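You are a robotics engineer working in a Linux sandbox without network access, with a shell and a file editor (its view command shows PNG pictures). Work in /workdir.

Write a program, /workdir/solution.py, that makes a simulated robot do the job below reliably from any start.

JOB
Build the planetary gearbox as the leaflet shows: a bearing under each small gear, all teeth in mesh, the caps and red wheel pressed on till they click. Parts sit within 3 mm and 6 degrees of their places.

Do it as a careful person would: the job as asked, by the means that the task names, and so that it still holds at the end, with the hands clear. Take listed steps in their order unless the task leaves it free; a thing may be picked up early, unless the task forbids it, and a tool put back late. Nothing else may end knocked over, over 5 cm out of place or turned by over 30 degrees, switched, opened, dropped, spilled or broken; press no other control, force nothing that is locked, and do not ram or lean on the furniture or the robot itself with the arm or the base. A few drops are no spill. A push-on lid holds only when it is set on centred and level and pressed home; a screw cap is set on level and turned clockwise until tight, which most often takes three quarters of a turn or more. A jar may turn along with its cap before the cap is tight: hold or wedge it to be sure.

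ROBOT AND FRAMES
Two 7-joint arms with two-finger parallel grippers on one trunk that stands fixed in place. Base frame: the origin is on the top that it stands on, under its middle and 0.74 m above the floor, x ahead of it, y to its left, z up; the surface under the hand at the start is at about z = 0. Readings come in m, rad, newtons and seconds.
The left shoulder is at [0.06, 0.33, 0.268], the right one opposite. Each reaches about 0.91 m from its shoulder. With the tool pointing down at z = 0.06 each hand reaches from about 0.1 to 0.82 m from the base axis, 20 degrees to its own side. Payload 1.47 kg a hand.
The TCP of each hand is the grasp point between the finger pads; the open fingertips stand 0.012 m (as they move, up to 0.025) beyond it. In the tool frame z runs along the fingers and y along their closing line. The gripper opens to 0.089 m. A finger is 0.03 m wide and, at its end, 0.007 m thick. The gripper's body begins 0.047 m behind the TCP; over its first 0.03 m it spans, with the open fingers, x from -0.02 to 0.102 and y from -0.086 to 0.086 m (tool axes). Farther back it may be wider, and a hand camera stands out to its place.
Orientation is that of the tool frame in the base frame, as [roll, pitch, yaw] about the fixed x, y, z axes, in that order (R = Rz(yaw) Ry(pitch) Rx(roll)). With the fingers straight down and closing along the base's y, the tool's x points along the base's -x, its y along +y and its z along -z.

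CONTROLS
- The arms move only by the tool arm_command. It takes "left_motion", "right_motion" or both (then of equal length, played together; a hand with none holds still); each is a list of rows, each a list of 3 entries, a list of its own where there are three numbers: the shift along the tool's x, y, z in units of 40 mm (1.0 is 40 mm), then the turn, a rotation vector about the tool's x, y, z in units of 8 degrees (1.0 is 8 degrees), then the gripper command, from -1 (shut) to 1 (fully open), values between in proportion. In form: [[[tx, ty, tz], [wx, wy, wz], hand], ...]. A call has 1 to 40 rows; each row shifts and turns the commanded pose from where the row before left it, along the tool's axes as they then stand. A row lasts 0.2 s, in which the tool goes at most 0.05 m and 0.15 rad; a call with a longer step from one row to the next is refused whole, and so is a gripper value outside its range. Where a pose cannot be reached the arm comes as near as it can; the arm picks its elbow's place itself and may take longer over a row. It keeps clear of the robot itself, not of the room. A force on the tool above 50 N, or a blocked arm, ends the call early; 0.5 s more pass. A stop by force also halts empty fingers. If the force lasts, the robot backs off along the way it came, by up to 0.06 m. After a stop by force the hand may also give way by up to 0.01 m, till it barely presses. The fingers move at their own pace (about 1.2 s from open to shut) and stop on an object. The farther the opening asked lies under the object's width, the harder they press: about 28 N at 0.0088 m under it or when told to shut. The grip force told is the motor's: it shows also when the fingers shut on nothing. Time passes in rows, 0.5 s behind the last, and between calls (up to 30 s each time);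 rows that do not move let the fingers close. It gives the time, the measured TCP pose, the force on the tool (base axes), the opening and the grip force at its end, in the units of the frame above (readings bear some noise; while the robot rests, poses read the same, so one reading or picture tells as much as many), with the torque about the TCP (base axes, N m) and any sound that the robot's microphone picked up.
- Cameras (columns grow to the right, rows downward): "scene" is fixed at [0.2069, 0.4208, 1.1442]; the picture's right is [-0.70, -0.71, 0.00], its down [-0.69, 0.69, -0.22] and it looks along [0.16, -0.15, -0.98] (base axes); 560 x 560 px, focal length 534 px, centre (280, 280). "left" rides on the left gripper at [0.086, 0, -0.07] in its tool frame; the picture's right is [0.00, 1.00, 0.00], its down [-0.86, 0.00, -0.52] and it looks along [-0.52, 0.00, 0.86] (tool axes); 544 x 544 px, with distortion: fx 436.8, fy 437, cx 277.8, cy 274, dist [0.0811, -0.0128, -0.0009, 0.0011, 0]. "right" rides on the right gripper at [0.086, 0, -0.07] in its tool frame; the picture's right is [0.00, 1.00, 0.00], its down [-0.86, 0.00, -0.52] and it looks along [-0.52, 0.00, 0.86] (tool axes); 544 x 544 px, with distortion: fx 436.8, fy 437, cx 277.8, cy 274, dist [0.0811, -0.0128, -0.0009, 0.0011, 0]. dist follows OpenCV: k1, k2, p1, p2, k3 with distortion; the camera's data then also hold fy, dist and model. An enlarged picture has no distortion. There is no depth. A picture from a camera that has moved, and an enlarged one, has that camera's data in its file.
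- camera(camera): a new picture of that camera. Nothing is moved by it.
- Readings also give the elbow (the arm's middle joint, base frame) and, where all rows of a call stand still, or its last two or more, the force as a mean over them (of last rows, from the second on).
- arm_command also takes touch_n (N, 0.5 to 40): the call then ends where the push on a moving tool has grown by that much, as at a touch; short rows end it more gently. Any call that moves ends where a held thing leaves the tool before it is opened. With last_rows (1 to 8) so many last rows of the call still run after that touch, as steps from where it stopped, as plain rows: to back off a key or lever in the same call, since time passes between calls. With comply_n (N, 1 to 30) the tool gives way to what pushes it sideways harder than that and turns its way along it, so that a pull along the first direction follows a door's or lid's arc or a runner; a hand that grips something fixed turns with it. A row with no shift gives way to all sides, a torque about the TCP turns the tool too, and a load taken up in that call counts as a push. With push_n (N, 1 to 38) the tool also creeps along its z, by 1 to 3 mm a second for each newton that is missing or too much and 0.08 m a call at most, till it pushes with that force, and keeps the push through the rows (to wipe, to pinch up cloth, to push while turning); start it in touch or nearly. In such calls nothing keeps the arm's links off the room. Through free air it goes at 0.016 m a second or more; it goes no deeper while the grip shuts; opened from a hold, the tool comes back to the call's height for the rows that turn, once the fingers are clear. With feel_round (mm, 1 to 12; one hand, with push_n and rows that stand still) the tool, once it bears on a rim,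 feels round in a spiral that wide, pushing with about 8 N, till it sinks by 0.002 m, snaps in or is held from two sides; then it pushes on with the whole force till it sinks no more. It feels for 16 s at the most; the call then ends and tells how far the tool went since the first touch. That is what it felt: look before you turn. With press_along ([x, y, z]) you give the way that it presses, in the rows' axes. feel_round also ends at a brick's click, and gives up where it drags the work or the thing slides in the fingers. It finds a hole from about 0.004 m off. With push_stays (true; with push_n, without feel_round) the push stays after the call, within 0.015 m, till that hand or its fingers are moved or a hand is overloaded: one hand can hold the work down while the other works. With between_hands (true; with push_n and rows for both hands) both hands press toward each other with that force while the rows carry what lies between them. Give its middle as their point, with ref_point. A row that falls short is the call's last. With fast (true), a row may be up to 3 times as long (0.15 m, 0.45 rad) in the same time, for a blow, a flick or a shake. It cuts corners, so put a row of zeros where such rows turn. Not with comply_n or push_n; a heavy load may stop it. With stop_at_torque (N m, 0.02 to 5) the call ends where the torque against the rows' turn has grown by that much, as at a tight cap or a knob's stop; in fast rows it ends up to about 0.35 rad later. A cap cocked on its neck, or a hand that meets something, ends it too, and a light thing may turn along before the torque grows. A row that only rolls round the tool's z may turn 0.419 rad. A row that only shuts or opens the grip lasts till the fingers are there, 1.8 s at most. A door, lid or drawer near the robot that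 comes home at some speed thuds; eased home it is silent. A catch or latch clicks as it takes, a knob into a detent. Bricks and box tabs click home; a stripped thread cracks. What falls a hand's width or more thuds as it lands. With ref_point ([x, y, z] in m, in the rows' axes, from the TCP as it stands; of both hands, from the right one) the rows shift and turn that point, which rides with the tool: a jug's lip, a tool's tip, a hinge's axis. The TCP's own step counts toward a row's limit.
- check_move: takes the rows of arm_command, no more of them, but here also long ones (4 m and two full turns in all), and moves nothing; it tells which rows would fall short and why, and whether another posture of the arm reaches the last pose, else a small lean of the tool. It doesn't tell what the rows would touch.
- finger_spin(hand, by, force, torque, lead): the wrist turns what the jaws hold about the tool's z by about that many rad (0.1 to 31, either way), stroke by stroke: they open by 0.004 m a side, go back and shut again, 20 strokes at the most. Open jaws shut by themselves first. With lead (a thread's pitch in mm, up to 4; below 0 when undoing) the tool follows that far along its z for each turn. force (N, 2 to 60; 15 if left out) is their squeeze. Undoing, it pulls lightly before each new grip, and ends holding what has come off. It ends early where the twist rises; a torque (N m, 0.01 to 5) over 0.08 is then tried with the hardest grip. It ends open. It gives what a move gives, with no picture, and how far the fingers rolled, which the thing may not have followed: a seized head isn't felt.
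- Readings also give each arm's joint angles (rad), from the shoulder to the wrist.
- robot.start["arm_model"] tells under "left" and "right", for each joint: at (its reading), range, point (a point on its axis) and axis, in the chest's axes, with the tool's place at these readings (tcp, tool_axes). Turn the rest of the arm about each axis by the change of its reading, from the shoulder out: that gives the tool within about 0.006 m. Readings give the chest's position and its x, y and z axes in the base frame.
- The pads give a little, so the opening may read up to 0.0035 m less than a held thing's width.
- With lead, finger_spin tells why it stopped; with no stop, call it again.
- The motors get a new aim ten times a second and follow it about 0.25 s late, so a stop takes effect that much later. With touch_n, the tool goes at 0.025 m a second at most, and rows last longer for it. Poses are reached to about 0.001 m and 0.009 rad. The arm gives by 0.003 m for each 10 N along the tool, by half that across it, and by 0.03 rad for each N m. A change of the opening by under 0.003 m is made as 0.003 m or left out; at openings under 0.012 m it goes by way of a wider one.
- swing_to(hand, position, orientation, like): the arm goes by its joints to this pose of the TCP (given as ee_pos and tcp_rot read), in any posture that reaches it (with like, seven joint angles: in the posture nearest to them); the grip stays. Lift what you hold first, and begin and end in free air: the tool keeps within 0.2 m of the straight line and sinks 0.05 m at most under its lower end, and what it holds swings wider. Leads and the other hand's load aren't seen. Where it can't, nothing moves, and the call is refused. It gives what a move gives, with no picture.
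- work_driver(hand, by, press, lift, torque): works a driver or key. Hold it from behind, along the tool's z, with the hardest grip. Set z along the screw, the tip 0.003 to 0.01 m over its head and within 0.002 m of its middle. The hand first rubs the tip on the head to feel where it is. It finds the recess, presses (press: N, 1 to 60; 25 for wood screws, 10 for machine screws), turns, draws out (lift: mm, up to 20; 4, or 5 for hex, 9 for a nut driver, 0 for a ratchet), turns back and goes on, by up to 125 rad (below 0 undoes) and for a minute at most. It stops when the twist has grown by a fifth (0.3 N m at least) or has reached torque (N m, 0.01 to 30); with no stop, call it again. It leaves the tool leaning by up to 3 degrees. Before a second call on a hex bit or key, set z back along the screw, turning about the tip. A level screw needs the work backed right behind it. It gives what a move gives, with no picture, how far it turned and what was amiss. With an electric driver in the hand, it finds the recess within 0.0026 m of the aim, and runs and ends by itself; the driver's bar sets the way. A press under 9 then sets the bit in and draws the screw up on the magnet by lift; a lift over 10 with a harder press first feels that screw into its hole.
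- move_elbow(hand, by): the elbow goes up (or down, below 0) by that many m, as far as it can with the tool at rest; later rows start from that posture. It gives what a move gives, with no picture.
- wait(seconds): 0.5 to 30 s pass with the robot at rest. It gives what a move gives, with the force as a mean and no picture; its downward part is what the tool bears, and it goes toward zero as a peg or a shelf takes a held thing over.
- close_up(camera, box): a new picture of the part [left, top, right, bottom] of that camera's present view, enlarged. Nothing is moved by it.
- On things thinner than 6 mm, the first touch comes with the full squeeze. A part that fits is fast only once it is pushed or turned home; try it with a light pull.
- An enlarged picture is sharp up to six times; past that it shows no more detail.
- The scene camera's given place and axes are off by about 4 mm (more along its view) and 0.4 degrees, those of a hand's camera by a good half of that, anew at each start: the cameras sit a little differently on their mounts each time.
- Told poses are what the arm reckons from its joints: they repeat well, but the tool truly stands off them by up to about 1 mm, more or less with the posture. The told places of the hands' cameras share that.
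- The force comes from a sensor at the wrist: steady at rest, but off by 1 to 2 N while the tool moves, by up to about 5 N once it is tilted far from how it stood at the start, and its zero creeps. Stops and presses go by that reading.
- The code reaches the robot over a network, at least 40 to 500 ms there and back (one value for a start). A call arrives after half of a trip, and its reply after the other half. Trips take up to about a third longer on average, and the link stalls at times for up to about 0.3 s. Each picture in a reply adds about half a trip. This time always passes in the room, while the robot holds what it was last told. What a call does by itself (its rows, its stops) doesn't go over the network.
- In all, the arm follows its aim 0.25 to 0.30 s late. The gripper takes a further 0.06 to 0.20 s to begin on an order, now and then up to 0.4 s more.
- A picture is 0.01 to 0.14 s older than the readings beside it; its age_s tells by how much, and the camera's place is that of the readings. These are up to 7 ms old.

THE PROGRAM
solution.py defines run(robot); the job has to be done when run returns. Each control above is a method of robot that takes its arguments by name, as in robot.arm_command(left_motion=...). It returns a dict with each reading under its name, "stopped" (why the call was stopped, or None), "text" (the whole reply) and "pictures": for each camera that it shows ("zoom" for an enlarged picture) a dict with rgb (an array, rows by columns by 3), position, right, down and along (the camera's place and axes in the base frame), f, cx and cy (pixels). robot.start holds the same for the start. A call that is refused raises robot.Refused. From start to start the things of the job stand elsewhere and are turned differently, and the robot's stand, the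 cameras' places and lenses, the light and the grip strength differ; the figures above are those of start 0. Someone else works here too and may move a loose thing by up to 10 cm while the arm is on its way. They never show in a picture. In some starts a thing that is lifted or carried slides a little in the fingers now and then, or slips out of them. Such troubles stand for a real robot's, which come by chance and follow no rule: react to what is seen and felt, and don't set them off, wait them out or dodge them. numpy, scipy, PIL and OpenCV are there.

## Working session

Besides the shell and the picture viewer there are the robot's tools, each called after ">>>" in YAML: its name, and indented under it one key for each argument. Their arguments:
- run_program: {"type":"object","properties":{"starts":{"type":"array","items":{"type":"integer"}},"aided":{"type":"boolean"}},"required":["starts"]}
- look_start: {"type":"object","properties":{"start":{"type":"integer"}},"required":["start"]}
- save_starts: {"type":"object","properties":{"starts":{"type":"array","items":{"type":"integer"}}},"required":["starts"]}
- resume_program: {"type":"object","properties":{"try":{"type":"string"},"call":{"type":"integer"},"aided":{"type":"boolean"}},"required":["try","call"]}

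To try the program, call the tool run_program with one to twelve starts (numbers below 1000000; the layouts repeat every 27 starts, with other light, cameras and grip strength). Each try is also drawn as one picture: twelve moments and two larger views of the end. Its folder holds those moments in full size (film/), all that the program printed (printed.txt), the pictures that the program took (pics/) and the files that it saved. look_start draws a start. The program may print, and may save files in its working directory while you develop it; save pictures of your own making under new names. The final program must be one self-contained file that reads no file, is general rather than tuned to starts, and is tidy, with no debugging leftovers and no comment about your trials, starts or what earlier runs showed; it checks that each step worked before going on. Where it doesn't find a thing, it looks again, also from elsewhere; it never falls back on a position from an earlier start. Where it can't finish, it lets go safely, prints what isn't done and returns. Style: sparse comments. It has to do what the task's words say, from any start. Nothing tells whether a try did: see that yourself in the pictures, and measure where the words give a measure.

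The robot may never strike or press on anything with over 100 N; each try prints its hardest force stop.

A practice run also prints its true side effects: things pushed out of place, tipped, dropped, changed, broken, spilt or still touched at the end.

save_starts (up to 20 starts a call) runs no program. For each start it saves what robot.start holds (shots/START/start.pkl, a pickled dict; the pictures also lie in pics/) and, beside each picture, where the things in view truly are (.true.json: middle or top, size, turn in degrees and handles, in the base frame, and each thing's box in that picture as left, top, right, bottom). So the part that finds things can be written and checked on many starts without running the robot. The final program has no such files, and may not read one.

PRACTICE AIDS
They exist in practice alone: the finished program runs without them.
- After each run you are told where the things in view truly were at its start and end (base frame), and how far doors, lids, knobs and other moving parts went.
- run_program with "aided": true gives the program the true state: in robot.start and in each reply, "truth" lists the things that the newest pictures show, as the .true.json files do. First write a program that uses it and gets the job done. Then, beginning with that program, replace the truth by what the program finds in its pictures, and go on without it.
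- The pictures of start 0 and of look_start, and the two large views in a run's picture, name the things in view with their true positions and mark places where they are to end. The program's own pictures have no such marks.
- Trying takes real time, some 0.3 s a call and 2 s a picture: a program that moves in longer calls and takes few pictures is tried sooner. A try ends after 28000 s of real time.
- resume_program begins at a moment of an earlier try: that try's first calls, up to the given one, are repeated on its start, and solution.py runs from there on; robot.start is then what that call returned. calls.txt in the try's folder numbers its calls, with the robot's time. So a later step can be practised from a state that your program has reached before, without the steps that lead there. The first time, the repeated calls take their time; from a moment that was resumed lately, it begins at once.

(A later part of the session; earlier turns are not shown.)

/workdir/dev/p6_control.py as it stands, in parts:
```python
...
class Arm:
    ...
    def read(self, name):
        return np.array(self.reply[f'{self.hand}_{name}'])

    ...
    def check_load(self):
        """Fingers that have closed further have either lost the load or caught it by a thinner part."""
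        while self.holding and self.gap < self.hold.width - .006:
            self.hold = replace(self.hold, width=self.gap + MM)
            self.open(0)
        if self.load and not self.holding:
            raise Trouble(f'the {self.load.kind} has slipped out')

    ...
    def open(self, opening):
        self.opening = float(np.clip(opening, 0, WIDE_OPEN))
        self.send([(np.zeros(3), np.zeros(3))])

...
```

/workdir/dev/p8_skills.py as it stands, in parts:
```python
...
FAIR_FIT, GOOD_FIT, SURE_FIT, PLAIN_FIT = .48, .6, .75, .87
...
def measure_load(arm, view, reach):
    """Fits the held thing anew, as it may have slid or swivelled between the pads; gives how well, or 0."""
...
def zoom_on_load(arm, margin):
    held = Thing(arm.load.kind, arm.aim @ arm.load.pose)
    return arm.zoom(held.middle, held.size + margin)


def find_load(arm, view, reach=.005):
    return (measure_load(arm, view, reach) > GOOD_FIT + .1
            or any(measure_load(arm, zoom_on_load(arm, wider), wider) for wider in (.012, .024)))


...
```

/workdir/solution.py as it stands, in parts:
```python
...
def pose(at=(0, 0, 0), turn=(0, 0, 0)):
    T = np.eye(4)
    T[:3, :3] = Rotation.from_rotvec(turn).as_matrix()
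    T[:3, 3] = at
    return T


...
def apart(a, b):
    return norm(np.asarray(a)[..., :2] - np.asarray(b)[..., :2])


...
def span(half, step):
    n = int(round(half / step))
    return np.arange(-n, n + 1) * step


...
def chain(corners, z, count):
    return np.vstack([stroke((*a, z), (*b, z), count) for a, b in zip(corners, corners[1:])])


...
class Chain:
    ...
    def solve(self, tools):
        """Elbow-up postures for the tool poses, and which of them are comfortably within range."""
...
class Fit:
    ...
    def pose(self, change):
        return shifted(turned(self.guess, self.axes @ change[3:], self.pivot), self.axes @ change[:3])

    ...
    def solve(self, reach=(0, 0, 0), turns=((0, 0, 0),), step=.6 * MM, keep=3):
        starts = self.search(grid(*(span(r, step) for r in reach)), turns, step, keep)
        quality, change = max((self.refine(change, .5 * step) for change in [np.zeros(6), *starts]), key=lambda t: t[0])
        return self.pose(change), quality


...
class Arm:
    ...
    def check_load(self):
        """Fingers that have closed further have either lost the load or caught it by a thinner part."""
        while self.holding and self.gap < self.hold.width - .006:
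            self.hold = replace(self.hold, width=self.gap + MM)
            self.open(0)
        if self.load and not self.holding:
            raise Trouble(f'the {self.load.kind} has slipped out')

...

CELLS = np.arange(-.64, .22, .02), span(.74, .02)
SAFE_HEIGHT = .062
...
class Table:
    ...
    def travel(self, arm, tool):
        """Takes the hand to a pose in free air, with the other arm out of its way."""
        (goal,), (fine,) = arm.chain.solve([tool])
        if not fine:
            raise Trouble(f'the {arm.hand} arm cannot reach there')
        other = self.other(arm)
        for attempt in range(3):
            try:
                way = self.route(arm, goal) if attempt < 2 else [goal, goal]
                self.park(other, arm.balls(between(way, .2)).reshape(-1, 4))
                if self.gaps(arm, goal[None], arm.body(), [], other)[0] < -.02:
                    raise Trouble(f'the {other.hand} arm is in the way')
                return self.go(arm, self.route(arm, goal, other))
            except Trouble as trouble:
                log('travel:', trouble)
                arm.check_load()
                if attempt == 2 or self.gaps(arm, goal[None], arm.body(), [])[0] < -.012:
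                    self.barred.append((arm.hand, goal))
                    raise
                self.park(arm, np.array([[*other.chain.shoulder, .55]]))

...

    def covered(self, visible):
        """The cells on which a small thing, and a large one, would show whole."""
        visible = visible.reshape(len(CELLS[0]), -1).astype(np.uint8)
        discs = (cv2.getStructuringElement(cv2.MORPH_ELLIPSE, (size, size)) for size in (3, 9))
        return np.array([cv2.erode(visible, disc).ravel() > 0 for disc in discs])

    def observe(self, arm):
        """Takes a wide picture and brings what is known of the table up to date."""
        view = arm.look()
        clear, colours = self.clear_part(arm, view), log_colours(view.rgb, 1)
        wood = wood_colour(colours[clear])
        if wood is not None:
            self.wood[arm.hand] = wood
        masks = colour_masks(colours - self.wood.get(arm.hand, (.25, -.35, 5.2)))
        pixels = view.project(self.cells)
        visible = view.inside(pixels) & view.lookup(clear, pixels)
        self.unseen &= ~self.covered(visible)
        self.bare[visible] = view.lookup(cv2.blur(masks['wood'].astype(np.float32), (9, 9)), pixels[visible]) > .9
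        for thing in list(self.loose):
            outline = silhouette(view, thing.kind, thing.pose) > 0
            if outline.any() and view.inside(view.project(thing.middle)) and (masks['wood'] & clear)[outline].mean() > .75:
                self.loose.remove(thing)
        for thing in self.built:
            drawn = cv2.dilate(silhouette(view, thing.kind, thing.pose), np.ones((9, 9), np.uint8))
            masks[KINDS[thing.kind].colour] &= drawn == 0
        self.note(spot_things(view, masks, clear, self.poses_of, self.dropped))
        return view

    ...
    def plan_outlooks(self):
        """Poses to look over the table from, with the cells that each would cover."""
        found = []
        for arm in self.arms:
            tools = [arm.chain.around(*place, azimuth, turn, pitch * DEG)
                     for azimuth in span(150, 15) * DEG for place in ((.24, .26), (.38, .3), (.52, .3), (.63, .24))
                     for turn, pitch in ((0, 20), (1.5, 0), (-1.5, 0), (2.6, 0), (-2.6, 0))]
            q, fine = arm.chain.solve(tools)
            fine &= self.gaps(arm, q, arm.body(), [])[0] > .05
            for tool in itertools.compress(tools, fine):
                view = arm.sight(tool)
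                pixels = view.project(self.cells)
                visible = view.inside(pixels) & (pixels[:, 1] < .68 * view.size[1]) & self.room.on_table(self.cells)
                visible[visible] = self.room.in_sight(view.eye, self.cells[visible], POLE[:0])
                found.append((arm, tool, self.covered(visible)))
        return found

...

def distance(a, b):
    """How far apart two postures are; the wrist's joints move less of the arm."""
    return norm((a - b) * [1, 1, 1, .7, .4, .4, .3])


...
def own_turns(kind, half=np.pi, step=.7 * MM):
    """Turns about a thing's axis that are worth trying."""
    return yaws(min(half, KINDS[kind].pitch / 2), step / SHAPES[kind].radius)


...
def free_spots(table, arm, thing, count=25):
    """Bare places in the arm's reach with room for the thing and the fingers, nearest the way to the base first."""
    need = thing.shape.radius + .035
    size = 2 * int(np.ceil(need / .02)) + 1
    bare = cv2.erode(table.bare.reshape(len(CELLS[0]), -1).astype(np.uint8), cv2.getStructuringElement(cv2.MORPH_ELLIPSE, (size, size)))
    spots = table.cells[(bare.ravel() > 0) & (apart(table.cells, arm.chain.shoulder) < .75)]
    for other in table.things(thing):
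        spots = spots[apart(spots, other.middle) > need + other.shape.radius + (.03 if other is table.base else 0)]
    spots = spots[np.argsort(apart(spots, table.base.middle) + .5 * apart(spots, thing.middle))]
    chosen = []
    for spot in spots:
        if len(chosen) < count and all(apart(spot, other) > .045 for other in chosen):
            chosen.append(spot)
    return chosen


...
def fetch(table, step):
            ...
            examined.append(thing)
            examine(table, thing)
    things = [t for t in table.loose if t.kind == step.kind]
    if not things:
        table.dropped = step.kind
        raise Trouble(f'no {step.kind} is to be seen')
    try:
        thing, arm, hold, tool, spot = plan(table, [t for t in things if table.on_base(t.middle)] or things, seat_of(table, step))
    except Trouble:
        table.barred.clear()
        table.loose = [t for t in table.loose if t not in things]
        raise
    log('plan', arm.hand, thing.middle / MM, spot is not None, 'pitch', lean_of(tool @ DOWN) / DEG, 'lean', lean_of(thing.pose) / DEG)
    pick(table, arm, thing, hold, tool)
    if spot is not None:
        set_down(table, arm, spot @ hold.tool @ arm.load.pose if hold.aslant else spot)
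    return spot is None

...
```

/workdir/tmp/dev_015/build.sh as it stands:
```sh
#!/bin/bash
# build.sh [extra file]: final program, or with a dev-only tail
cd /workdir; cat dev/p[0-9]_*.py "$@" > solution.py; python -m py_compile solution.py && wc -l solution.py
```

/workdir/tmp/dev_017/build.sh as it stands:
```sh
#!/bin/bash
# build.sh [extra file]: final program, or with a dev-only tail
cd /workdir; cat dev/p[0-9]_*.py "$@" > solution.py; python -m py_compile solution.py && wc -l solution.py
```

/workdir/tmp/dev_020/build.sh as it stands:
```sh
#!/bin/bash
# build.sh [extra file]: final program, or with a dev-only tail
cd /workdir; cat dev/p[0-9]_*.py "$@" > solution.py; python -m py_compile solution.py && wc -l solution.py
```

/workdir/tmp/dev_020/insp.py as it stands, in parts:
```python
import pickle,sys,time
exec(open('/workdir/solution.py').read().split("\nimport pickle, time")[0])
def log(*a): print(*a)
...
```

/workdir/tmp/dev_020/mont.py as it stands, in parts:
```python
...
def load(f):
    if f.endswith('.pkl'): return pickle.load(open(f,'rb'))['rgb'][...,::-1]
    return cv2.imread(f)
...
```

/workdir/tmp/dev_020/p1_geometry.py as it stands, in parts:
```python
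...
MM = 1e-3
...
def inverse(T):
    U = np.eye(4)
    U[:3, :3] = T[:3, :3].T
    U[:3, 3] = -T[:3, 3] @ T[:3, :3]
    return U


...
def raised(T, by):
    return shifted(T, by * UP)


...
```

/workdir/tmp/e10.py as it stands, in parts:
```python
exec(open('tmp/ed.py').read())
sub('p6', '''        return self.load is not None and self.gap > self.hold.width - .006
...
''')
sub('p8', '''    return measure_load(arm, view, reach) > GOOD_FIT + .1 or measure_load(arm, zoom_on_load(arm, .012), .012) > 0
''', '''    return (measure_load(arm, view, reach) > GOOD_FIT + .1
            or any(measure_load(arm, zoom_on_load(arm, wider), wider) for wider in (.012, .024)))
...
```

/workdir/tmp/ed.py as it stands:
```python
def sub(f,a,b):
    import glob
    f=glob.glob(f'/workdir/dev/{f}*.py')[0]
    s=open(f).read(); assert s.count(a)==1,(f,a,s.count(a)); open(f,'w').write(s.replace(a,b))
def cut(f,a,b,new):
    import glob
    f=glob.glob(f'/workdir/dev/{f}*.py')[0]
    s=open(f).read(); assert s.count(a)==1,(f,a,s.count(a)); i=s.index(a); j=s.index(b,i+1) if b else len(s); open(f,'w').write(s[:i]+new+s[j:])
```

```bash
cd /workdir && export OMP_NUM_THREADS=1 OPENBLAS_NUM_THREADS=1 && cat > tmp/e11.py <<'EOF'
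exec(open('tmp/ed.py').read())
sub('p6', '''        """Fingers that have closed further have either lost the load or caught it by a thinner part."""
        while self.holding and self.gap < self.hold.width - .006:
            self.hold = replace(self.hold, width=self.gap + MM)
''', '''        """Fingers that have closed further have either lost the load, or caught it by a thinner part as it slid down."""
        while self.holding and self.gap < self.hold.width - .006:
            self.hold = replace(self.hold, width=self.gap + MM)
            self.load.pose = inverse(self.aim) @ raised(self.aim @ self.load.pose, -.015)
''')
sub('p8', '''    return (measure_load(arm, view, reach) > GOOD_FIT + .1
            or any(measure_load(arm, zoom_on_load(arm, wider), wider) for wider in (.012, .024)))
''', '''    return measure_load(arm, view, reach) > GOOD_FIT + .1 or measure_load(arm, zoom_on_load(arm, .012), .012) > 0
''')
EOF
python tmp/e11.py && dev/build.sh dev/e_log.py; for s in 215:260:300 182:195:225 170:185:215 167:300:320 173:315:335 188:448:500; do IFS=: read a b c <<< $s; echo "== $a"; awk -F'[[ ]' -v b=$b -v c=$c '$2>=b && $2<=c' runs/021_start$a/log.txt | grep -v "travel:" | cut -c1-165; done
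```

```text
2209 solution.py
== 215
[260 557s p82] measured spacer [-81.36,102.90,14.83] axis 43.62 lean 0.14 n 1 q 0.90
[263 565s p82] closed 14.80 [-0.57,-0.44,0.18] [-0.50,-0.30,0.00]
[269 578s p83] base [-0.83,0.22,0.24] [0.04,0.37,-1.77] z 0.08 q 0.83
[269 578s p83] in hand [0.17,-0.63,0.64] [0.05,-0.53,0.00] ray 0.35 q 0.86
[271 581s p84] in hand [0.53,-0.68,0.38] [-0.01,-0.21,-0.00] ray -0.09 q 0.85
[272 584s p84] lowered 47.15 [-0.22,-0.08,-47.15] [-0.16,-0.32,-0.20]
[272 584s p84] TROUBLE the spacer does not go in
[273 587s p84] ---- spacer 1
[275 588s p85] base [0.05,0.19,-0.04] [-0.11,-0.09,-0.76] z 0.04 q 0.82
[275 588s p85] in hand [0.12,-0.63,0.65] [0.03,-0.48,-0.00] ray 0.39 q 0.84
[277 591s p86] in hand [0.52,-0.67,0.37] [0.01,-0.16,-0.00] ray -0.09 q 0.84
[278 594s p86] lowered 46.39 [0.40,0.02,-46.39] [-0.21,-0.73,-0.50]
[280 605s p86]   again -0.01 [0.16,0.01,0.01] [-0.05,-0.41,-0.30]
[283 609s p87] seated [0.18,0.37,0.33] [-0.12,-0.03,-0.00] q 0.85
[283 609s p87] ---- spacer 0
[283 609s p87] plan right [111.58,208.26,14.50] True pitch 15.00 lean 0.00
[291 625s p89] measured spacer [111.91,210.35,14.68] axis 62.29 lean 0.07 n 1 q 0.95
[294 634s p89] closed 16.00 [-0.27,-0.16,-0.09] [0.50,-0.30,-0.20]
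[299 643s p90] in hand [0.03,-0.27,0.42] [-0.00,-0.03,-0.00] ray 0.26 q 0.88
== 182
[197 370s p58] closed 21.30 [0.18,0.00,0.28] [0.40,0.20,0.10]
[200 375s p59] base [1.42,0.06,-0.27] [-0.11,-0.05,4.99] z -0.23 q 0.79
[200 375s p59] in hand [-0.80,-0.00,0.68] [0.08,-0.14,-0.15] ray 1.03 q 0.76
[202 379s p60] in hand [-0.59,-0.02,0.50] [-0.13,-0.14,0.12] ray 0.77 q 0.84
[203 382s p60] lowered 12.47 [-0.18,0.62,-12.48] [-0.44,-0.79,-1.00]
[204 384s p60]   again 12.47 [0.07,0.95,-12.48] [-0.92,-0.37,-0.90]
[204 384s p60] TROUBLE the planet does not go in
[205 386s p60] ---- planet 2
[207 387s p61] base [0.12,-0.11,0.09] [0.29,-0.01,-0.91] z -0.14 q 0.81
[207 387s p61] in hand [-1.08,0.05,0.86] [0.09,-0.36,0.16] ray 1.36 q 0.75
[209 391s p62] in hand [-0.64,0.01,0.52] [-0.11,-0.19,0.12] ray 0.81 q 0.87
[210 396s p62] lowered 4.40 [0.05,-0.67,-4.40] [0.10,-0.58,-0.20]
[211 398s p62]   again 0.00 [0.57,-0.12,0.00] [-2.63,-3.49,-6.80]
[214 403s p63] seated [0.20,-0.23,0.05] [-0.16,-0.05,0.12] q 0.90
[215 403s p64] ---- planet 0
[215 403s p64] plan left [-2.85,-149.32,12.40] True pitch 15.00 lean 0.00
[220 412s p66] measured planet [-2.89,-149.59,12.54] axis 126.00 lean 0.12 n 1 q 0.90
[223 419s p66] closed 22.90 [0.18,0.05,0.49] [0.20,0.60,0.20]
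== 170
[185 381s p59]   again -0.01 [0.53,0.11,0.01] [-1.41,-2.76,-6.20]
[188 385s p60] seated [0.38,0.02,0.28] [0.02,-0.06,-0.02] q 0.84
[189 385s p61] ---- planet 0
[189 385s p61] plan right [872.20,-261.27,12.40] True pitch 30.00 lean 0.00
[194 398s p63] measured planet [871.92,-261.40,12.77] axis -92.68 lean 0.19 n 1 q 0.91
[196 404s p63] TROUBLE the fingers met something above the planet
[197 407s p63] ---- planet 1
[199 410s p64] base [0.17,0.60,-0.03] [0.18,0.13,-0.30] z -0.05 q 0.80
[199 410s p64] plan right [871.92,-261.40,12.77] True pitch 37.90 lean 0.19
[203 418s p66] measured planet [871.72,-261.82,12.59] axis -85.20 lean 0.03 n 1 q 0.92
[206 426s p66] closed 21.20 [0.35,-0.71,0.18] [-0.20,0.40,0.90]
[212 439s p67] in hand [-0.69,-0.11,1.51] [0.06,-0.16,-0.13] ray 1.55 q 0.78
[214 447s p67] set down -1.52 drop 0.00 lean 0.00
== 167
[301 574s p86] lowered -0.16 [-0.82,-0.17,0.38] [-0.37,-0.03,-0.32]
[304 578s p87] seated [-0.53,0.12,-0.20] [0.11,0.03,0.00] q 0.83
[304 578s p87] ---- cover 0
[304 578s p87] plan right [150.51,-120.15,12.00] False pitch 0.00 lean 0.00
[308 582s p89] measured cover [145.26,-128.63,8.97] axis -177.81 lean 3.71 n 1 q 0.99
[308 582s p89] TROUBLE there is no room to take the cover
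[308 582s p89] ---- cover 1
[308 582s p89] plan left [145.26,-128.63,8.97] False pitch 3.71 lean 3.71
[320 606s p91] measured cover [145.39,-128.75,8.99] axis -176.78 lean 3.71 n 1 q 0.99
== 173
[316 689s p97] measured cap [251.77,-228.48,8.66] axis -146.79 lean 0.22 n 1 q 0.98
[319 696s p97] closed 17.60 [-0.31,0.12,-0.26] [-0.10,-0.10,0.30]
[321 702s p97] TROUBLE the right arm finds no free way
[321 702s p97] ---- cap 2
[321 702s p97] TROUBLE the right arm finds no free way
[321 702s p97] ---- cap 3
[321 702s p97] TROUBLE the right arm finds no free way
[321 702s p97] ---- cap 4
[325 710s p98] in hand [0.38,-0.35,0.63] [0.01,0.28,-0.00] ray 0.20 q 0.89
[327 716s p98] set down 0.31 drop 0.00 lean 0.00
[332 725s p99] base [0.08,0.05,-0.04] [0.48,-0.20,-1.41] z -0.07 q 0.75
[332 725s p99] plan right [313.02,-107.46,8.00] False pitch 0.00 lean 0.00
== 188
[449 933s p119] pressed [0.89,0.21,-0.75] snap
[450 934s p119] ---- wheel 0
[450 934s p119] plan left [-86.85,-57.89,9.00] True pitch 55.00 lean 0.00
[454 945s p119] REFUSED left [2.35,-0.33,0.08,2.04,0.03,1.43,2.38] [2.37,0.64,0.00,1.61,-0.55,1.71,2.62] [0.66,0.14,0.04,1.60,-0.01,1.41,2.40]
[455 947s p119] REFUSED left [2.27,0.16,0.13,1.82,-0.27,1.57,2.51] [2.37,0.64,0.00,1.61,-0.55,1.71,2.62] [0.66,0.14,0.04,1.60,-0.01,1.41,2.40]
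[456 949s p119] REFUSED left [2.28,0.40,0.11,1.71,-0.42,1.64,2.58] [2.37,0.64,0.00,1.61,-0.55,1.71,2.62] [0.66,0.14,0.04,1.60,-0.01,1.41,2.40]
[456 949s p119] REFUSED left [2.28,0.40,0.11,1.71,-0.42,1.64,2.58] [2.33,0.52,0.06,1.66,-0.48,1.67,2.60] [0.66,0.14,0.04,1.60,-0.01,1.41,2.40]
[457 950s p119] REFUSED left [2.29,0.46,0.10,1.69,-0.46,1.66,2.59] [2.33,0.52,0.06,1.66,-0.48,1.67,2.60] [0.66,0.14,0.04,1.60,-0.01,1.41,2.40]
[470 987s p119] REFUSED left [2.48,0.65,-0.01,1.52,-0.52,1.74,2.30] [2.37,0.64,0.00,1.61,-0.55,1.71,2.62] [0.35,-0.99,-0.00,2.73,0.00,1.40,2.39]
[471 988s p119] REFUSED left [2.41,0.65,0.02,1.57,-0.54,1.73,2.46] [2.37,0.64,0.00,1.61,-0.55,1.71,2.62] [0.35,-0.99,-0.00,2.73,0.00,1.40,2.39]
[471 988s p119] TROUBLE the left arm would meet the robot
[471 988s p119] ---- wheel 1
[476 998s p120] base [0.08,-0.20,0.18] [0.17,0.05,1.06] z 0.14 q 0.83
[476 998s p120] plan left [-86.85,-57.89,9.00] True pitch 38.00 lean 0.00
[484 1019s p122] hole 0.19
[484 1019s p122] measured wheel [-87.82,-57.10,9.24] axis -109.05 lean 0.14 n 1 q 0.97
[487 1027s p122] closed 33.90 [-0.13,-0.13,0.35] [-0.90,-0.50,-0.80]
[491 1034s p123] in hand [-0.34,0.11,0.40] [-0.08,-0.44,-0.19] ray 0.52 q 0.95
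[493 1041s p123] set down 0.17 drop 0.00 lean 0.00
[496 1047s p123] ---- wheel 2
[500 1052s p124] base [-0.10,-0.24,-0.07] [0.06,0.00,-0.31] z 0.06 q 0.83
[500 1052s p124] plan left [-20.19,124.41,9.00] False pitch 0.00 lean 0.00
```

```bash
cd /workdir && cat dev/p1_geometry.py dev/p4_views.py dev/p5_finding.py
```

```text
"""Builds the planetary gearbox: bearings, sun, planets, ring, spacers, cover, caps, drive wheel."""
import contextlib
import copy
import heapq
import itertools
from dataclasses import dataclass, replace

import cv2
import numpy as np
from scipy.optimize import least_squares
from scipy.spatial.transform import Rotation

MM = 1e-3
DEG = np.pi / 180
UP = np.array([0., 0., 1.])
HANDS = ('left', 'right')


class Trouble(Exception):
    """A step went wrong in a way that another attempt may mend."""


# ---------------------------------------------------------------- poses

def pose(at=(0, 0, 0), turn=(0, 0, 0)):
    T = np.eye(4)
    T[:3, :3] = Rotation.from_rotvec(turn).as_matrix()
    T[:3, 3] = at
    return T


def flat(x, y, z=0., yaw=0.):
    return pose((x, y, z), (0, 0, yaw))


def inverse(T):
    U = np.eye(4)
    U[:3, :3] = T[:3, :3].T
    U[:3, 3] = -T[:3, 3] @ T[:3, :3]
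    return U


def apply(T, points):
    return np.asarray(points) @ T[:3, :3].T + T[:3, 3]


def shifted(T, by):
    return pose(by) @ T


def raised(T, by):
    return shifted(T, by * UP)


def turned(T, turn, about=None):
    about = T[:3, 3] if about is None else about
    return pose(about, turn) @ shifted(T, -np.asarray(about))


def turn_of(R):
    return Rotation.from_matrix(R[..., :3, :3]).as_rotvec()


def yaw_of(T):
    return np.arctan2(T[1, 0], T[0, 0])


def level(T, z=0.):
    return flat(*T[:2, 3], z, yaw_of(T))


def lean_of(T):
    return np.arccos(np.clip(T[2, 2], -1, 1))


def wrap(angle, period=2 * np.pi):
    return (angle + period / 2) % period - period / 2


def norm(v):
    return np.linalg.norm(v, axis=-1)


def unit(v):
    return v / np.maximum(norm(v), 1e-12)[..., None]


def heading(angle):
    angle = np.asarray(angle, float)
    return np.stack([np.cos(angle), np.sin(angle), 0 * angle], -1)


def apart(a, b):
    return norm(np.asarray(a)[..., :2] - np.asarray(b)[..., :2])


def grid(*axes):
    return np.stack(np.meshgrid(*axes, indexing='ij'), -1).reshape(-1, len(axes))


def span(half, step):
    n = int(round(half / step))
    return np.arange(-n, n + 1) * step


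# ---------------------------------------------------------------- pictures

class View:
    """A picture with its camera; mount corrects the told place of a hand camera."""

    def __init__(self, picture, mount=np.eye(4)):
        told = pose(picture['position'])
        told[:3, :3] = Rotation.from_matrix(np.transpose([picture[k] for k in ('right', 'down', 'along')])).as_matrix()
        self.told, self.frame = told, told @ mount
        self.rgb = np.ascontiguousarray(picture['rgb'])
        self.f = picture['f']
        self.centre = np.array([picture['cx'], picture['cy']]) - .5
        self.bend = picture['dist'][:2] if picture.get('dist') is not None else (0, 0)
        self.size = np.array(self.rgb.shape[1::-1])

    @property
    def eye(self):
        return self.frame[:3, 3]

    def stretch(self, u):
        r2 = np.minimum((u * u).sum(-1, keepdims=True), 2)
        return 1 + r2 * (self.bend[0] + r2 * self.bend[1])

    def project(self, points):
        q = (np.asarray(points) - self.eye) @ self.frame[:3, :3]
        u = q[..., :2] / np.maximum(q[..., 2:], 1e-3)
        return np.clip(u * self.stretch(u) * self.f + self.centre, -2e4, 2e4)

    def drop(self, pixels, z=0.):
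        """Where the pixels' rays meet the level z."""
        u = v = (np.asarray(pixels, float) - self.centre) / self.f
        for _ in range(5):
            v = u / self.stretch(v)
        ray = np.concatenate([v, np.ones_like(v[..., :1])], -1) @ self.frame[:3, :3].T
        return self.eye + ray * (z - self.eye[2]) / np.minimum(ray[..., 2:], -1e-3)

    def inside(self, pixels, margin=0):
        return np.all((pixels >= margin) & (pixels <= self.size - 1 - margin), -1)

    def scale(self, point):
        """Pixels per metre at a point."""
        return self.f / max((point - self.eye) @ self.frame[:3, 2], .02)

    def lookup(self, image, pixels):
        i = np.clip(np.rint(pixels).astype(int), 0, self.size - 1)
        return image[i[..., 1], i[..., 0]]

    def tones(self, blur):
        return cv2.GaussianBlur(np.sqrt(self.rgb.astype(np.float32) + 4), (0, 0), blur)


def behind_drums(points, eye, drums, slack=.25 * MM):
    """Which points the drums hide from the eye (all in the drums' frame)."""
    ray = unit(eye - points)[:, None]
    start = points[:, None, :2] - drums[:, :2]
    rise = np.where(abs(ray[..., 2]) < 1e-6, 1e-6, ray[..., 2])
    ends = np.stack([(drums[:, 3] + slack - points[:, 2:]) / rise, (drums[:, 4] - slack - points[:, 2:]) / rise])
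    near, far = np.maximum(ends.min(0), 0), np.minimum(ends.max(0), norm(eye - points)[:, None])
    way = ray[..., :2]
    closest = np.clip(-(start * way).sum(-1) / np.maximum((way * way).sum(-1), 1e-9), near, far)
    least = norm(start + closest[..., None] * way)
    most = np.maximum(norm(start + near[..., None] * way), norm(start + far[..., None] * way))
    return ((far > near) & (least < drums[:, 2] - slack) & (most > drums[:, 5] + slack)).any(1)


def behind_boxes(points, eye, boxes):
    way = (eye - points)[:, None]
    way = np.where(abs(way) < 1e-9, 1e-9, way)
    ends = np.stack([(boxes[:, 0] - points[:, None]) / way, (boxes[:, 1] - points[:, None]) / way])
    return (np.maximum(ends.min(0).max(-1), 0) < np.minimum(ends.max(0).min(-1), 1)).any(1)


def hidden(points, eye, screens):
    """screens: pairs of a pose and the drums or boxes that stand there."""
    out = np.zeros(len(points), bool)
    for T, solids in screens:
        test = behind_drums if solids.ndim == 2 else behind_boxes
        out |= test(apply(inverse(T), points), apply(inverse(T), eye), solids)
    return out


def visible_edges(view, form, T, screens):
    eye = apply(inverse(T), view.eye)
    edges = [form.edges]
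    for x, y, r, low, high, _ in form.sides:
        away = apart(eye, (x, y))
        if away > 1.5 * r:
            for sign in (-1, 1):
                foot = (x, y, 0) + r * heading(np.arctan2(eye[1] - y, eye[0] - x) + sign * np.arccos(r / away))
                count = int(np.clip((high - low) / (1.5 * MM), 3, 20))
                edges.append(stroke((foot + low * UP) / MM, (foot + high * UP) / MM, count))
    edges = np.vstack(edges)
    points = apply(T, edges[:, :3])
    seen = view.inside(view.project(points), 4) & ~hidden(points, view.eye, [(T, form.drums), *screens])
    return edges[seen]


def edge_pixels(view, edges, T):
    """Where the edges fall in the picture, and their normals there."""
    at = view.project(apply(T, edges[:, :3]))
    along = unit(view.project(apply(T, edges[:, :3] + 1e-4 * edges[:, 3:])) - at)
    return at, along[:, ::-1] * [-1, 1]


class Fit:
    """Lays a shape's edges on those of a picture.

    spread: how far the pose may be off, as shifts along and turns about the columns of axes.
    """

    def __init__(self, view, form, guess, spread, screens=(), axes=np.eye(3), pivot=None):
        self.view, self.form, self.guess, self.screens, self.axes = view, form, guess, screens, axes
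        self.spread = np.array(spread, float)
        self.pivot = apply(guess, form.height / 2 * UP) if pivot is None else pivot
        self.scale = view.scale(self.pivot)
        self.tones = view.tones(.8)
        self.light = cv2.GaussianBlur((view.rgb.astype(np.float32) / 255) ** 2.2, (0, 0), .8)
        self.noise = max(np.median(norm(np.diff(self.tones, axis=1))), .012)

    def pose(self, change):
        return shifted(turned(self.guess, self.axes @ change[3:], self.pivot), self.axes @ change[:3])

    def slopes(self, edges, change):
        at, normal = edge_pixels(self.view, edges, self.pose(change))
        moved = [self.view.project(apply(self.pose(change + d), edges[:, :3])) for d in 1e-5 * np.eye(6)]
        return at, normal, (np.stack(moved, -1) - at[..., None]) / 1e-5

    def search(self, shifts, turns, step, keep):
        """The best few of a grid of shifts and turns."""
        blur = max(.5 * step * self.scale, 1.)
        tones = self.view.tones(blur)
        gx, gy = (cv2.Sobel(tones, cv2.CV_32F, *d) * blur / 8 for d in ((1, 0), (0, 1)))
        tensor = np.stack([(gx * gx).sum(-1), 2 * (gx * gy).sum(-1), (gy * gy).sum(-1)], -1)
        found = []
        for turn in turns:
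            change = np.r_[0, 0, 0, turn]
            edges = visible_edges(self.view, self.form, self.pose(change), self.screens)
            if len(edges) < 12:
                continue
            at, n, slope = self.slopes(edges[np.random.default_rng(0).permutation(len(edges))[:260]], change)
            t = self.view.lookup(tensor, at + np.einsum('pij,sj->spi', slope[..., :3], shifts))
            across = (t * np.c_[n[:, 0] ** 2, n[:, 0] * n[:, 1], n[:, 1] ** 2]).sum(-1)
            total = t[..., 0] + t[..., 2]
            score = ((2 * across - total).clip(0) / (total + 1e-9) * np.sqrt(total) / (np.sqrt(total) + .25)).mean(1)
            found += [(score[i], np.r_[shifts[i], turn]) for i in np.argsort(-score)[:30]]
        best = []
        for _, change in sorted(found, key=lambda f: -f[0]):
            reach = np.r_[1, 1, 1, [self.form.radius] * 3]
            if len(best) < keep and all(norm((change - other) * reach) > 1.9 * step for other in best):
                best.append(change)
        return best

    def nearest_edges(self, at, normal, width):
        """For each point the offset of the likeliest edge along its normal, and a weight. Blur shifts no edge in linear light."""
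        offsets = span(max(2.5 * width, 4), .5)
        where = (at[:, None] + offsets[:, None] * normal[:, None]).astype(np.float32)
        profiles = (cv2.remap(image, where[..., 0], where[..., 1], cv2.INTER_CUBIC, borderMode=cv2.BORDER_REPLICATE)
                    for image in (self.light, self.tones))
        rise, contrast = (norm(p[:, 2:] - p[:, :-2]) for p in profiles)
        before, mid, after, contrast = rise[:, :-2], rise[:, 1:-1], rise[:, 2:], contrast[:, 1:-1] ** 2
        place = offsets[2:-2] + .25 * (after - before) / np.maximum(2 * mid - before - after, 1e-9)
        worth = np.where((mid >= before) & (mid > after), contrast / (contrast + (3.5 * self.noise) ** 2), 0)
        worth = worth * np.exp(-.5 * (place / width) ** 2)
        rows, best = np.arange(len(at)), worth.argmax(1)
        return np.clip(place[rows, best], -3 * width, 3 * width), worth[rows, best]

    def refine(self, change, width):
        """The nearest good pose, with the share of its edges that the picture bears out."""
        for i, w in enumerate(np.r_[np.geomspace(max(width * self.scale, 1.3), 1.3, 9), 1.3, 1.3, 1.3]):
            if i % 4 == 0:
                edges = visible_edges(self.view, self.form, self.pose(change), self.screens)
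                if len(edges) < 12:
                    return 0., change
            at, normal, slope = self.slopes(edges, change)
            offset, weight = self.nearest_edges(at, normal, w)
            J = np.einsum('pij,pi->pj', slope, normal)
            trust = weight * min(1., 60 / len(edges)) / (.6 * w) ** 2
            stiffness = np.diag(self.spread ** -2.)
            change = change + np.linalg.solve((J.T * trust) @ J + stiffness, (J.T * trust) @ offset - stiffness @ change)
        return weight.mean(), change

    def solve(self, reach=(0, 0, 0), turns=((0, 0, 0),), step=.6 * MM, keep=3):
        starts = self.search(grid(*(span(r, step) for r in reach)), turns, step, keep)
        quality, change = max((self.refine(change, .5 * step) for change in [np.zeros(6), *starts]), key=lambda t: t[0])
        return self.pose(change), quality


def yaws(half, step):
    return span(half, step)[:, None] * UP


# ---------------------------------------------------------------- finding things in wide pictures

# The leaflet's figures: across and up the sheet (mm), and how dark and how red each is.
FIGURES = [(-148, 213, 1.2, 0), (-49, 209, .55, 0), (51, 209, .5, 0), (150, 211, .7, -.3),
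           (-147, 127, .7, .45), (-48, 119, .45, .1), (51, 119, .4, .05), (150, 117, .4, .1),
           (-150, 34, .45, .25), (-23, 45, .9, .25), (127, 43, .9, .3)]


def log_colours(rgb, blur):
    """Per pixel: red over green, blue over green, and brightness, all as logarithms."""
    logs = np.log(cv2.GaussianBlur(rgb.astype(np.float32), (0, 0), blur) + 6)
    return np.stack([logs[..., 0] - logs[..., 1], logs[..., 2] - logs[..., 1], logs.max(-1)], -1)


def on_leaflet(sheet):
    across, up = np.moveaxis(np.array(sheet) * MM, -1, 0)
    return np.stack([up * np.cos(LEAFLET_LEAN), -across, .002 + up * np.sin(LEAFLET_LEAN)], -1)


def find_leaflet(views):
    """The leaflet's pose, and how well each view bears it out. The first view's camera is the least exact."""
    marks = on_leaflet([[(u + side, v) for side in (0, -46, 46)] for u, v, _, _ in FIGURES])
    looks = np.array(FIGURES)[:, 2:]
    layers = []
    for view in views:
        scale = view.f / norm(view.eye - (.5, 0, .1))
        layers.append([np.log(cv2.GaussianBlur(view.rgb.astype(np.float32), (0, 0), r * scale) + 6) for r in (.009, .002)])

    def score(places, yaw, inset):
        outline = [[(u, inset), (u, -inset)] for u in (-195, -95, -75, 50, 70, 175, 195)]
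        outline += [[(side * (210 - inset), v), (side * (210 + inset), v)] for side in (-1, 1) for v in (15, 45)]
        shift = np.c_[places, np.zeros(len(places))][:, None, None]
        figures, borders = (apply(flat(0, 0, 0, yaw), points) + shift for points in (marks, on_leaflet(outline)))
        support = []
        for view, (soft, sharp) in zip(views, layers):
            pixels = view.project(figures)
            figure, paper = view.lookup(soft, pixels[:, :, 0]), view.lookup(sharp, pixels[:, :, 1:])
            ink = paper.mean(2) - figure
            dark, red = ink[..., 1], ink[..., 1] - ink[..., 0]
            misfit = ((np.log(dark.clip(.02) / looks[:, 0]) / .5) ** 2 + ((red - looks[:, 1]) / .17) ** 2
                      + ((paper[:, :, 0, 1] - paper[:, :, 1, 1]) / .25) ** 2
                      + ((paper[..., 0] - paper[..., 2]).max(2) - .35).clip(0) ** 2 / .1 ** 2)
            inked = np.exp(-.5 * misfit) * view.inside(pixels).all(-1)
            pixels = view.project(borders)
            paper, wood = np.moveaxis(view.lookup(sharp, pixels), 2, 0)
            paler = paper - wood
            misfit = ((paler[..., 2] - paler[..., 0] - .42) / .15) ** 2 + (paler[..., 1] / .2).clip(None, 0) ** 2
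            edged = np.exp(-.5 * misfit) * view.inside(pixels).all(-1)
            support.append(np.sqrt(inked).sum(1) + .5 * edged.sum(1))
        return np.transpose(support)

    def best(xs, ys, turns, inset, trust):
        places = grid(xs, ys)
        support = np.array([score(places, yaw, inset) for yaw in turns])
        scores = support.sum(-1) - (1 - trust) * support[..., 0]
        i, j = np.unravel_index(scores.argmax(), scores.shape)
        return scores[i, j], *places[j], turns[i], tuple(support[i, j])

    rough = sorted(best(np.arange(.2, .8, .0125), span(.5, .0125), [yaw], 10, 1) for yaw in span(120, 4) * DEG)
    _, x, y, yaw, _ = max(best(x + span(.02, .004), y + span(.02, .004), yaw + span(4, 2) * DEG, 8, 1)
                          for _, x, y, yaw, _ in rough[-6:])
    _, x, y, yaw, support = best(x + span(.08, .004), y + span(.08, .004), yaw + span(7, 1) * DEG, 5, .35)
    return flat(x, y, 0, yaw), np.array(support)


def wood_colour(colours):
    red, blue, _ = colours.T
    woody = (red > .08) & (red < .45) & (blue < -.22) & (blue > -.6)
    return np.median(colours[woody], 0) if woody.sum() > 300 else None


def colour_masks(colours):
    """colours: as from log_colours, less those of the table's wood."""
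    red, blue, light = np.moveaxis(colours, -1, 0)
    wood = (abs(red) < .11) & (blue < .15) & (blue > -.2) & (light > -.55)
    blur = lambda image: cv2.blur(image.astype(np.float32), (61, 61))
    light = light - blur(light * wood) / (blur(wood) + .03)
    flush = red + .55 * blue
    plain = (red > -.4) & (abs(flush) < .14) & (blue > .17)
    return {
        'wood': wood,
        'blue': (red < -.25) & (blue > .5) | (flush < -.17) & (blue > .36),
        'yellow': (red < .05 - .15 * blue) & (red > -.3) & (blue < -.33),
        'orange': (red > .09 - .2 * blue) & (red > .1) & (blue < .14 - .42 * red),
        'green': (flush < -.33) & (blue < .3) & (red < -.3),
        'red': (flush > .17) & (blue > .14 - .42 * red) & (light > -1.4),
        'black': (light < -.58) & (abs(red) < .3) & (blue > -.3) & (blue < .45),
        'grey': plain & (light < -.25) & (light > -1.5),
        'white': plain & (light > -.25),
    }


SILHOUETTES = {
    'bearing': [drum(9.3, 6.5, 7)],
    'sun': [drum(18.5, 0, 14), drum(11.5, 14, 25), drum(6, 25, 50)],
    'planet': [drum(18.5, 0, 14), drum(11.5, 14, 25)],
    'ring': [drum(6, 0, 16, .06 * heading(a)) for a in np.arange(72) * 5 * DEG],
    'cover': [*SHAPES['cover'].drums[1:]] + [drum(5, 0, 8, .036 * heading(a)) for a in np.arange(36) * 10 * DEG],
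    'base': SHAPES['base'].drums[8:],
}


def silhouette(view, kind, T):
    mask = np.zeros(view.rgb.shape[:2], np.uint8)
    circle = heading(np.arange(12) * 30 * DEG)
    for x, y, r, low, high, _ in SILHOUETTES.get(kind, SHAPES[kind].drums):
        corners = view.project(apply(T, np.vstack([(x, y, z) + r * circle for z in (low, high)])))
        cv2.fillConvexPoly(mask, cv2.convexHull(np.rint(corners * 4).astype(np.int32)), 1, shift=2)
    return mask


def centroid(mask):
    m = cv2.moments(mask, True)
    return np.array([m['m10'], m['m01']]) / max(m['m00'], 1)


def match_blob(view, blob, kind, T):
    """Slides a thing over the table till its silhouette covers the blob; gives the overlap and the pose."""
    middle = Thing(kind, T).middle
    goal = view.drop(centroid(blob), middle[2])
    T = shifted(T, goal - middle)
    drawn = silhouette(view, kind, T)
    if not .4 < drawn.sum() / blob.sum() < 2.5:
        return 0., T
    T = shifted(T, goal - view.drop(centroid(drawn), middle[2]))
    drawn = silhouette(view, kind, T)
    return (drawn & blob).sum() / (drawn | blob).sum(), T


def resting_poses(kind, dropped=False, on_base=False):
    """The poses in which a thing usually stands, and those in which else it may lie or lean."""
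    usual = {'bearing': RACK_HEIGHT, 'cover': REST_HEIGHT}.get(kind, 0)
    levels = [0] + [.012, .026, .04, .055] * (dropped and on_base)
    leans = [0] + ([20, 40, 60] + FALLEN_LEANS[kind] if dropped and kind not in LARGE else [])
    turns = np.arange(0, 90, 6) * DEG if kind in ('base', 'cover') else [0]
    lying = [flat(0, 0, 0, yaw) @ pose(turn=(0, lean * DEG, 0))
             for lean in leans for yaw in (np.arange(18) * 20 * DEG if lean % 180 else turns)]
    unusual = [raised(T, z - Thing(kind, T).bottom) for T in lying for z in levels] if dropped or kind == 'bearing' else []
    return [flat(0, 0, usual, yaw) for yaw in turns], unusual


def identify(view, blob, kind, likely, unlikely):
    """How well a thing of that kind covers the blob, and that thing, with the best few other poses of each lean."""
    matches = [match_blob(view, blob, kind, T) for T in likely + unlikely]
    order = np.argsort([-overlap - .12 * (i < len(likely)) for i, (overlap, _) in enumerate(matches)])
    overlap, T = matches[order[0]]
    chosen = []
    for fit, other in (matches[i] for i in order):
        alike = [c for c in chosen if abs(lean_of(c) - lean_of(other)) < DEG]
        fresh = abs(other[2, 2]) > .999 or all(norm((c - other)[:3, 2]) > .1 for c in alike)
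        if fit > .7 * overlap and fresh and len(alike) < (6 if lean_of(other) > 80 * DEG else 4):
            chosen.append(other)
    return overlap, Thing(kind, T, 1 / view.scale(T[:3, 3]) / max(overlap, .1) ** 2, tuple(chosen[1:]))


def spot_things(view, masks, clear, poses_of, dropped=None):
    """The things that show whole within the clear part of a picture; of the dropped kind, also those a little cut off."""
    found = []
    border = cv2.dilate((~clear).astype(np.uint8), np.ones((3, 3), np.uint8), borderValue=1) > 0
    for colour in sorted({kind.colour for kind in KINDS.values()}):
        mask = masks[colour].astype(np.uint8)
        if colour in ('grey', 'white', 'black', 'orange'):
            mask = cv2.morphologyEx(mask, cv2.MORPH_OPEN, np.ones((3, 3), np.uint8))
        count, labels, stats, middles = cv2.connectedComponentsWithStats(mask & clear)
        for i in range(1, count):
            place = view.drop(middles[i], .01)
            size = stats[i, cv2.CC_STAT_AREA] / view.scale(place) ** 2
            if stats[i, cv2.CC_STAT_AREA] < 14 or size < (.002 if colour in ('grey', 'white', 'orange') else 6e-5):
                continue
            blob = (labels == i).astype(np.uint8)
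            outline = max(cv2.findContours(blob, cv2.RETR_EXTERNAL, cv2.CHAIN_APPROX_NONE)[0], key=len)
            if colour not in ('white', 'orange'):
                cv2.drawContours(blob, [outline], -1, 1, -1)
            cut = view.lookup(border, outline[:, 0]).mean()
            whole = cut <= (.08 if size > .002 else .02)
            if not whole and not (dropped and colour == KINDS[dropped].colour and cut < .3):
                continue
            if colour == 'black' and masks['wood'][cv2.dilate(blob, np.ones((13, 13), np.uint8)) > blob].mean() < .5:
                continue
            overlap, thing = max((identify(view, blob, kind, *poses_of(kind, place)) for kind in KINDS
                                  if KINDS[kind].colour == colour), key=lambda m: m[0])
            if overlap > {'cover': .5, 'bearing': .5, 'ring': .55, 'base': .72}.get(thing.kind, .6):
                found.append(thing if whole else replace(thing, doubt=1.))
    return found
```

```bash
cd /workdir && cat > dev/final.py <<'EOF'
"""Writes solution.py without the log calls."""
import glob, re
s = ''.join(open(f).read() for f in sorted(glob.glob('/workdir/dev/p[0-9]_*.py')))
s = re.sub(r'^ *log\(.*\)\n', '', s, flags=re.M)
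s = s.replace("            except Trouble as trouble:\n                arm.check_load()", "            except Trouble:\n                arm.check_load()")
open('/workdir/solution.py', 'w').write(s)
EOF
python dev/final.py && python -m py_compile solution.py && wc solution.py && (python -m pyflakes solution.py || true); grep -n "log\b" solution.py; awk 'length>130' solution.py | wc -l; awk 'length>120' solution.py | wc -l; awk 'length>130 {print length": "$0}' solution.py
```

```text
  2115  12915 101115 solution.py
703:    logs = np.log(cv2.GaussianBlur(rgb.astype(np.float32), (0, 0), blur) + 6)
719:        layers.append([np.log(cv2.GaussianBlur(view.rgb.astype(np.float32), (0, 0), r * scale) + 6) for r in (.009, .002)])
732:            misfit = ((np.log(dark.clip(.02) / looks[:, 0]) / .5) ** 2 + ((red - looks[:, 1]) / .17) ** 2
1171:            return np.log(np.exp(-gaps / .025).sum(1))
4
40
131: FALLEN_LEANS = {'bearing': [90], 'sun': [112], 'planet': [90, 130, 180], 'spacer': [90], 'cap': [90, 120, 180], 'wheel': [90, 180]}
135:                 T, quality = fit.solve((.012, .012, .012), own_turns(thing.kind, .03 if thing.measured else .1, 1.5 * MM), 1.5 * MM, 6)
135:                      x[:3] / (.0025, .0025, .005), x[3:6] / .004, (true[2, 3] - thing.pose[2, 3]) / (.3 * MM), x[9:] / (.004, .004, 1)]
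136:     bare = cv2.erode(table.bare.reshape(len(CELLS[0]), -1).astype(np.uint8), cv2.getStructuringElement(cv2.MORPH_ELLIPSE, (size, size)))
python3.13: No module named pyflakes
```

```bash
cd /workdir && cat > tmp/e12.py <<'EOF'
exec(open('tmp/ed.py').read())
sub('p2', "FALLEN_LEANS = {'bearing': [90], 'sun': [112], 'planet': [90, 130, 180], 'spacer': [90], 'cap': [90, 120, 180], 'wheel': [90, 180]}",
 "FALLEN_LEANS = {'bearing': [90], 'sun': [112], 'planet': [90, 130, 180], 'spacer': [90], 'cap': [90, 120, 180],\n                'wheel': [90, 180]}")
sub('p8', "                T, quality = fit.solve((.012, .012, .012), own_turns(thing.kind, .03 if thing.measured else .1, 1.5 * MM), 1.5 * MM, 6)\n",
 "                turns = own_turns(thing.kind, .03 if thing.measured else .1, 1.5 * MM)\n                T, quality = fit.solve((.012, .012, .012), turns, 1.5 * MM, 6)\n")
sub('p8', "                     x[:3] / (.0025, .0025, .005), x[3:6] / .004, (true[2, 3] - thing.pose[2, 3]) / (.3 * MM), x[9:] / (.004, .004, 1)]",
 "                     x[:3] / (.0025, .0025, .005), x[3:6] / .004,\n                     (true[2, 3] - thing.pose[2, 3]) / (.3 * MM), x[9:] / (.004, .004, 1)]")
sub('p8', """    size = 2 * int(np.ceil(need / .02)) + 1
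    bare = cv2.erode(table.bare.reshape(len(CELLS[0]), -1).astype(np.uint8), cv2.getStructuringElement(cv2.MORPH_ELLIPSE, (size, size)))
    spots = table.cells[(bare.ravel() > 0) & (apart(table.cells, arm.chain.shoulder) < .75)]
""", """    spots = table.cells[inner_cells(table.bare, need) & (apart(table.cells, arm.chain.shoulder) < .75)]
""")
cut('p7', "    def covered(self, visible):", "    def observe(self, arm):", "")
sub('p7', "~self.covered(visible)", "~covered(visible)")
sub('p7', "self.covered(visible)))", "covered(visible)))")
sub('p7', '''def distance(a, b):''', '''def inner_cells(chosen, margin):
    """The cells round which all within the margin are chosen."""
    size = 2 * int(np.ceil(margin / CELL)) + 1
    disc = cv2.getStructuringElement(cv2.MORPH_ELLIPSE, (size, size))
    return cv2.erode(chosen.reshape(len(CELLS[0]), -1).astype(np.uint8), disc).ravel() > 0


def covered(visible):
    """The cells on which a small thing, and a large one, would show whole."""
    return np.array([inner_cells(visible, margin) for margin in (.015, .075)])


def distance(a, b):''')
sub('p7', "CELLS = np.arange(-.64, .22, .02), span(.74, .02)", "CELL = .02\nCELLS = np.arange(-.64, .22, CELL), span(.74, CELL)")
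EOF
python tmp/e12.py && python dev/final.py && awk 'length>125 {print length": "$0}' solution.py; dev/build.sh dev/e_log.py dev/e_right.py
```

```text
128:     'bearing': shape([rim(10.98, 6.6), rim(10.56, 7), rim(9.42, 7), rim(5.69, 7), rim(4.36, 7), rim(3.95, 6.6), rim(10.98, .4)],
128:     'sun': shape([gear_teeth(), rim(10.22, 25), rim(11.44, 23.8), rim(11.44, 14), rim(4.8, 50), rim(5.99, 48.2), rim(5.99, 25)],
130:         """For each point the offset of the likeliest edge along its normal, and a weight. Blur shifts no edge in linear light."""
126:         thing.pose = shifted(thing.pose, view.drop(view.project(thing.middle), thing.middle[2] - thing.bottom) - thing.middle)
127:     rough, _ = Fit(view, base.shape, base.pose, spread, arm.screens(view)).solve((.014, .014, .01), yaws(.15, .025), 2 * MM, 6)
126:     quality = [Fit(view, pins, T, [MM] * 3 + [.003] * 3, arm.screens(view)).refine(np.zeros(6), .3 * MM)[0] for T in quarters]
127:     """The tool in the thing's frame, the gripped point in the tool's, the width there, and the turn after which it repeats."""
128:         return [pinch(spec.tips * UP, turn * DEG, pitch, spec.width, spec.pitch) for turn in ((7.5, 22.5) if pitch else (7.5,))]
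128:     """Holds that turn a fallen thing so far that it tips onto its foot; one that is upside down is brought to rest half way."""
130:     # The balls are a little larger than the arm. What was planned gets some grace, so that a finer measurement does not upset it.
129:         finishers = [(arm, hold, found[0] - abs(pitch)) for pitch in pitches for arm in table.arms for hold in holds(kind, pitch)
130:         thing, arm, hold, tool, spot = plan(table, [t for t in things if table.on_base(t.middle)] or things, seat_of(table, step))
129:     for arm, thing in itertools.product(table.arms_for(table.base), [table.base] + [t for t in table.loose if t.kind == 'ring']):
2290 solution.py
```

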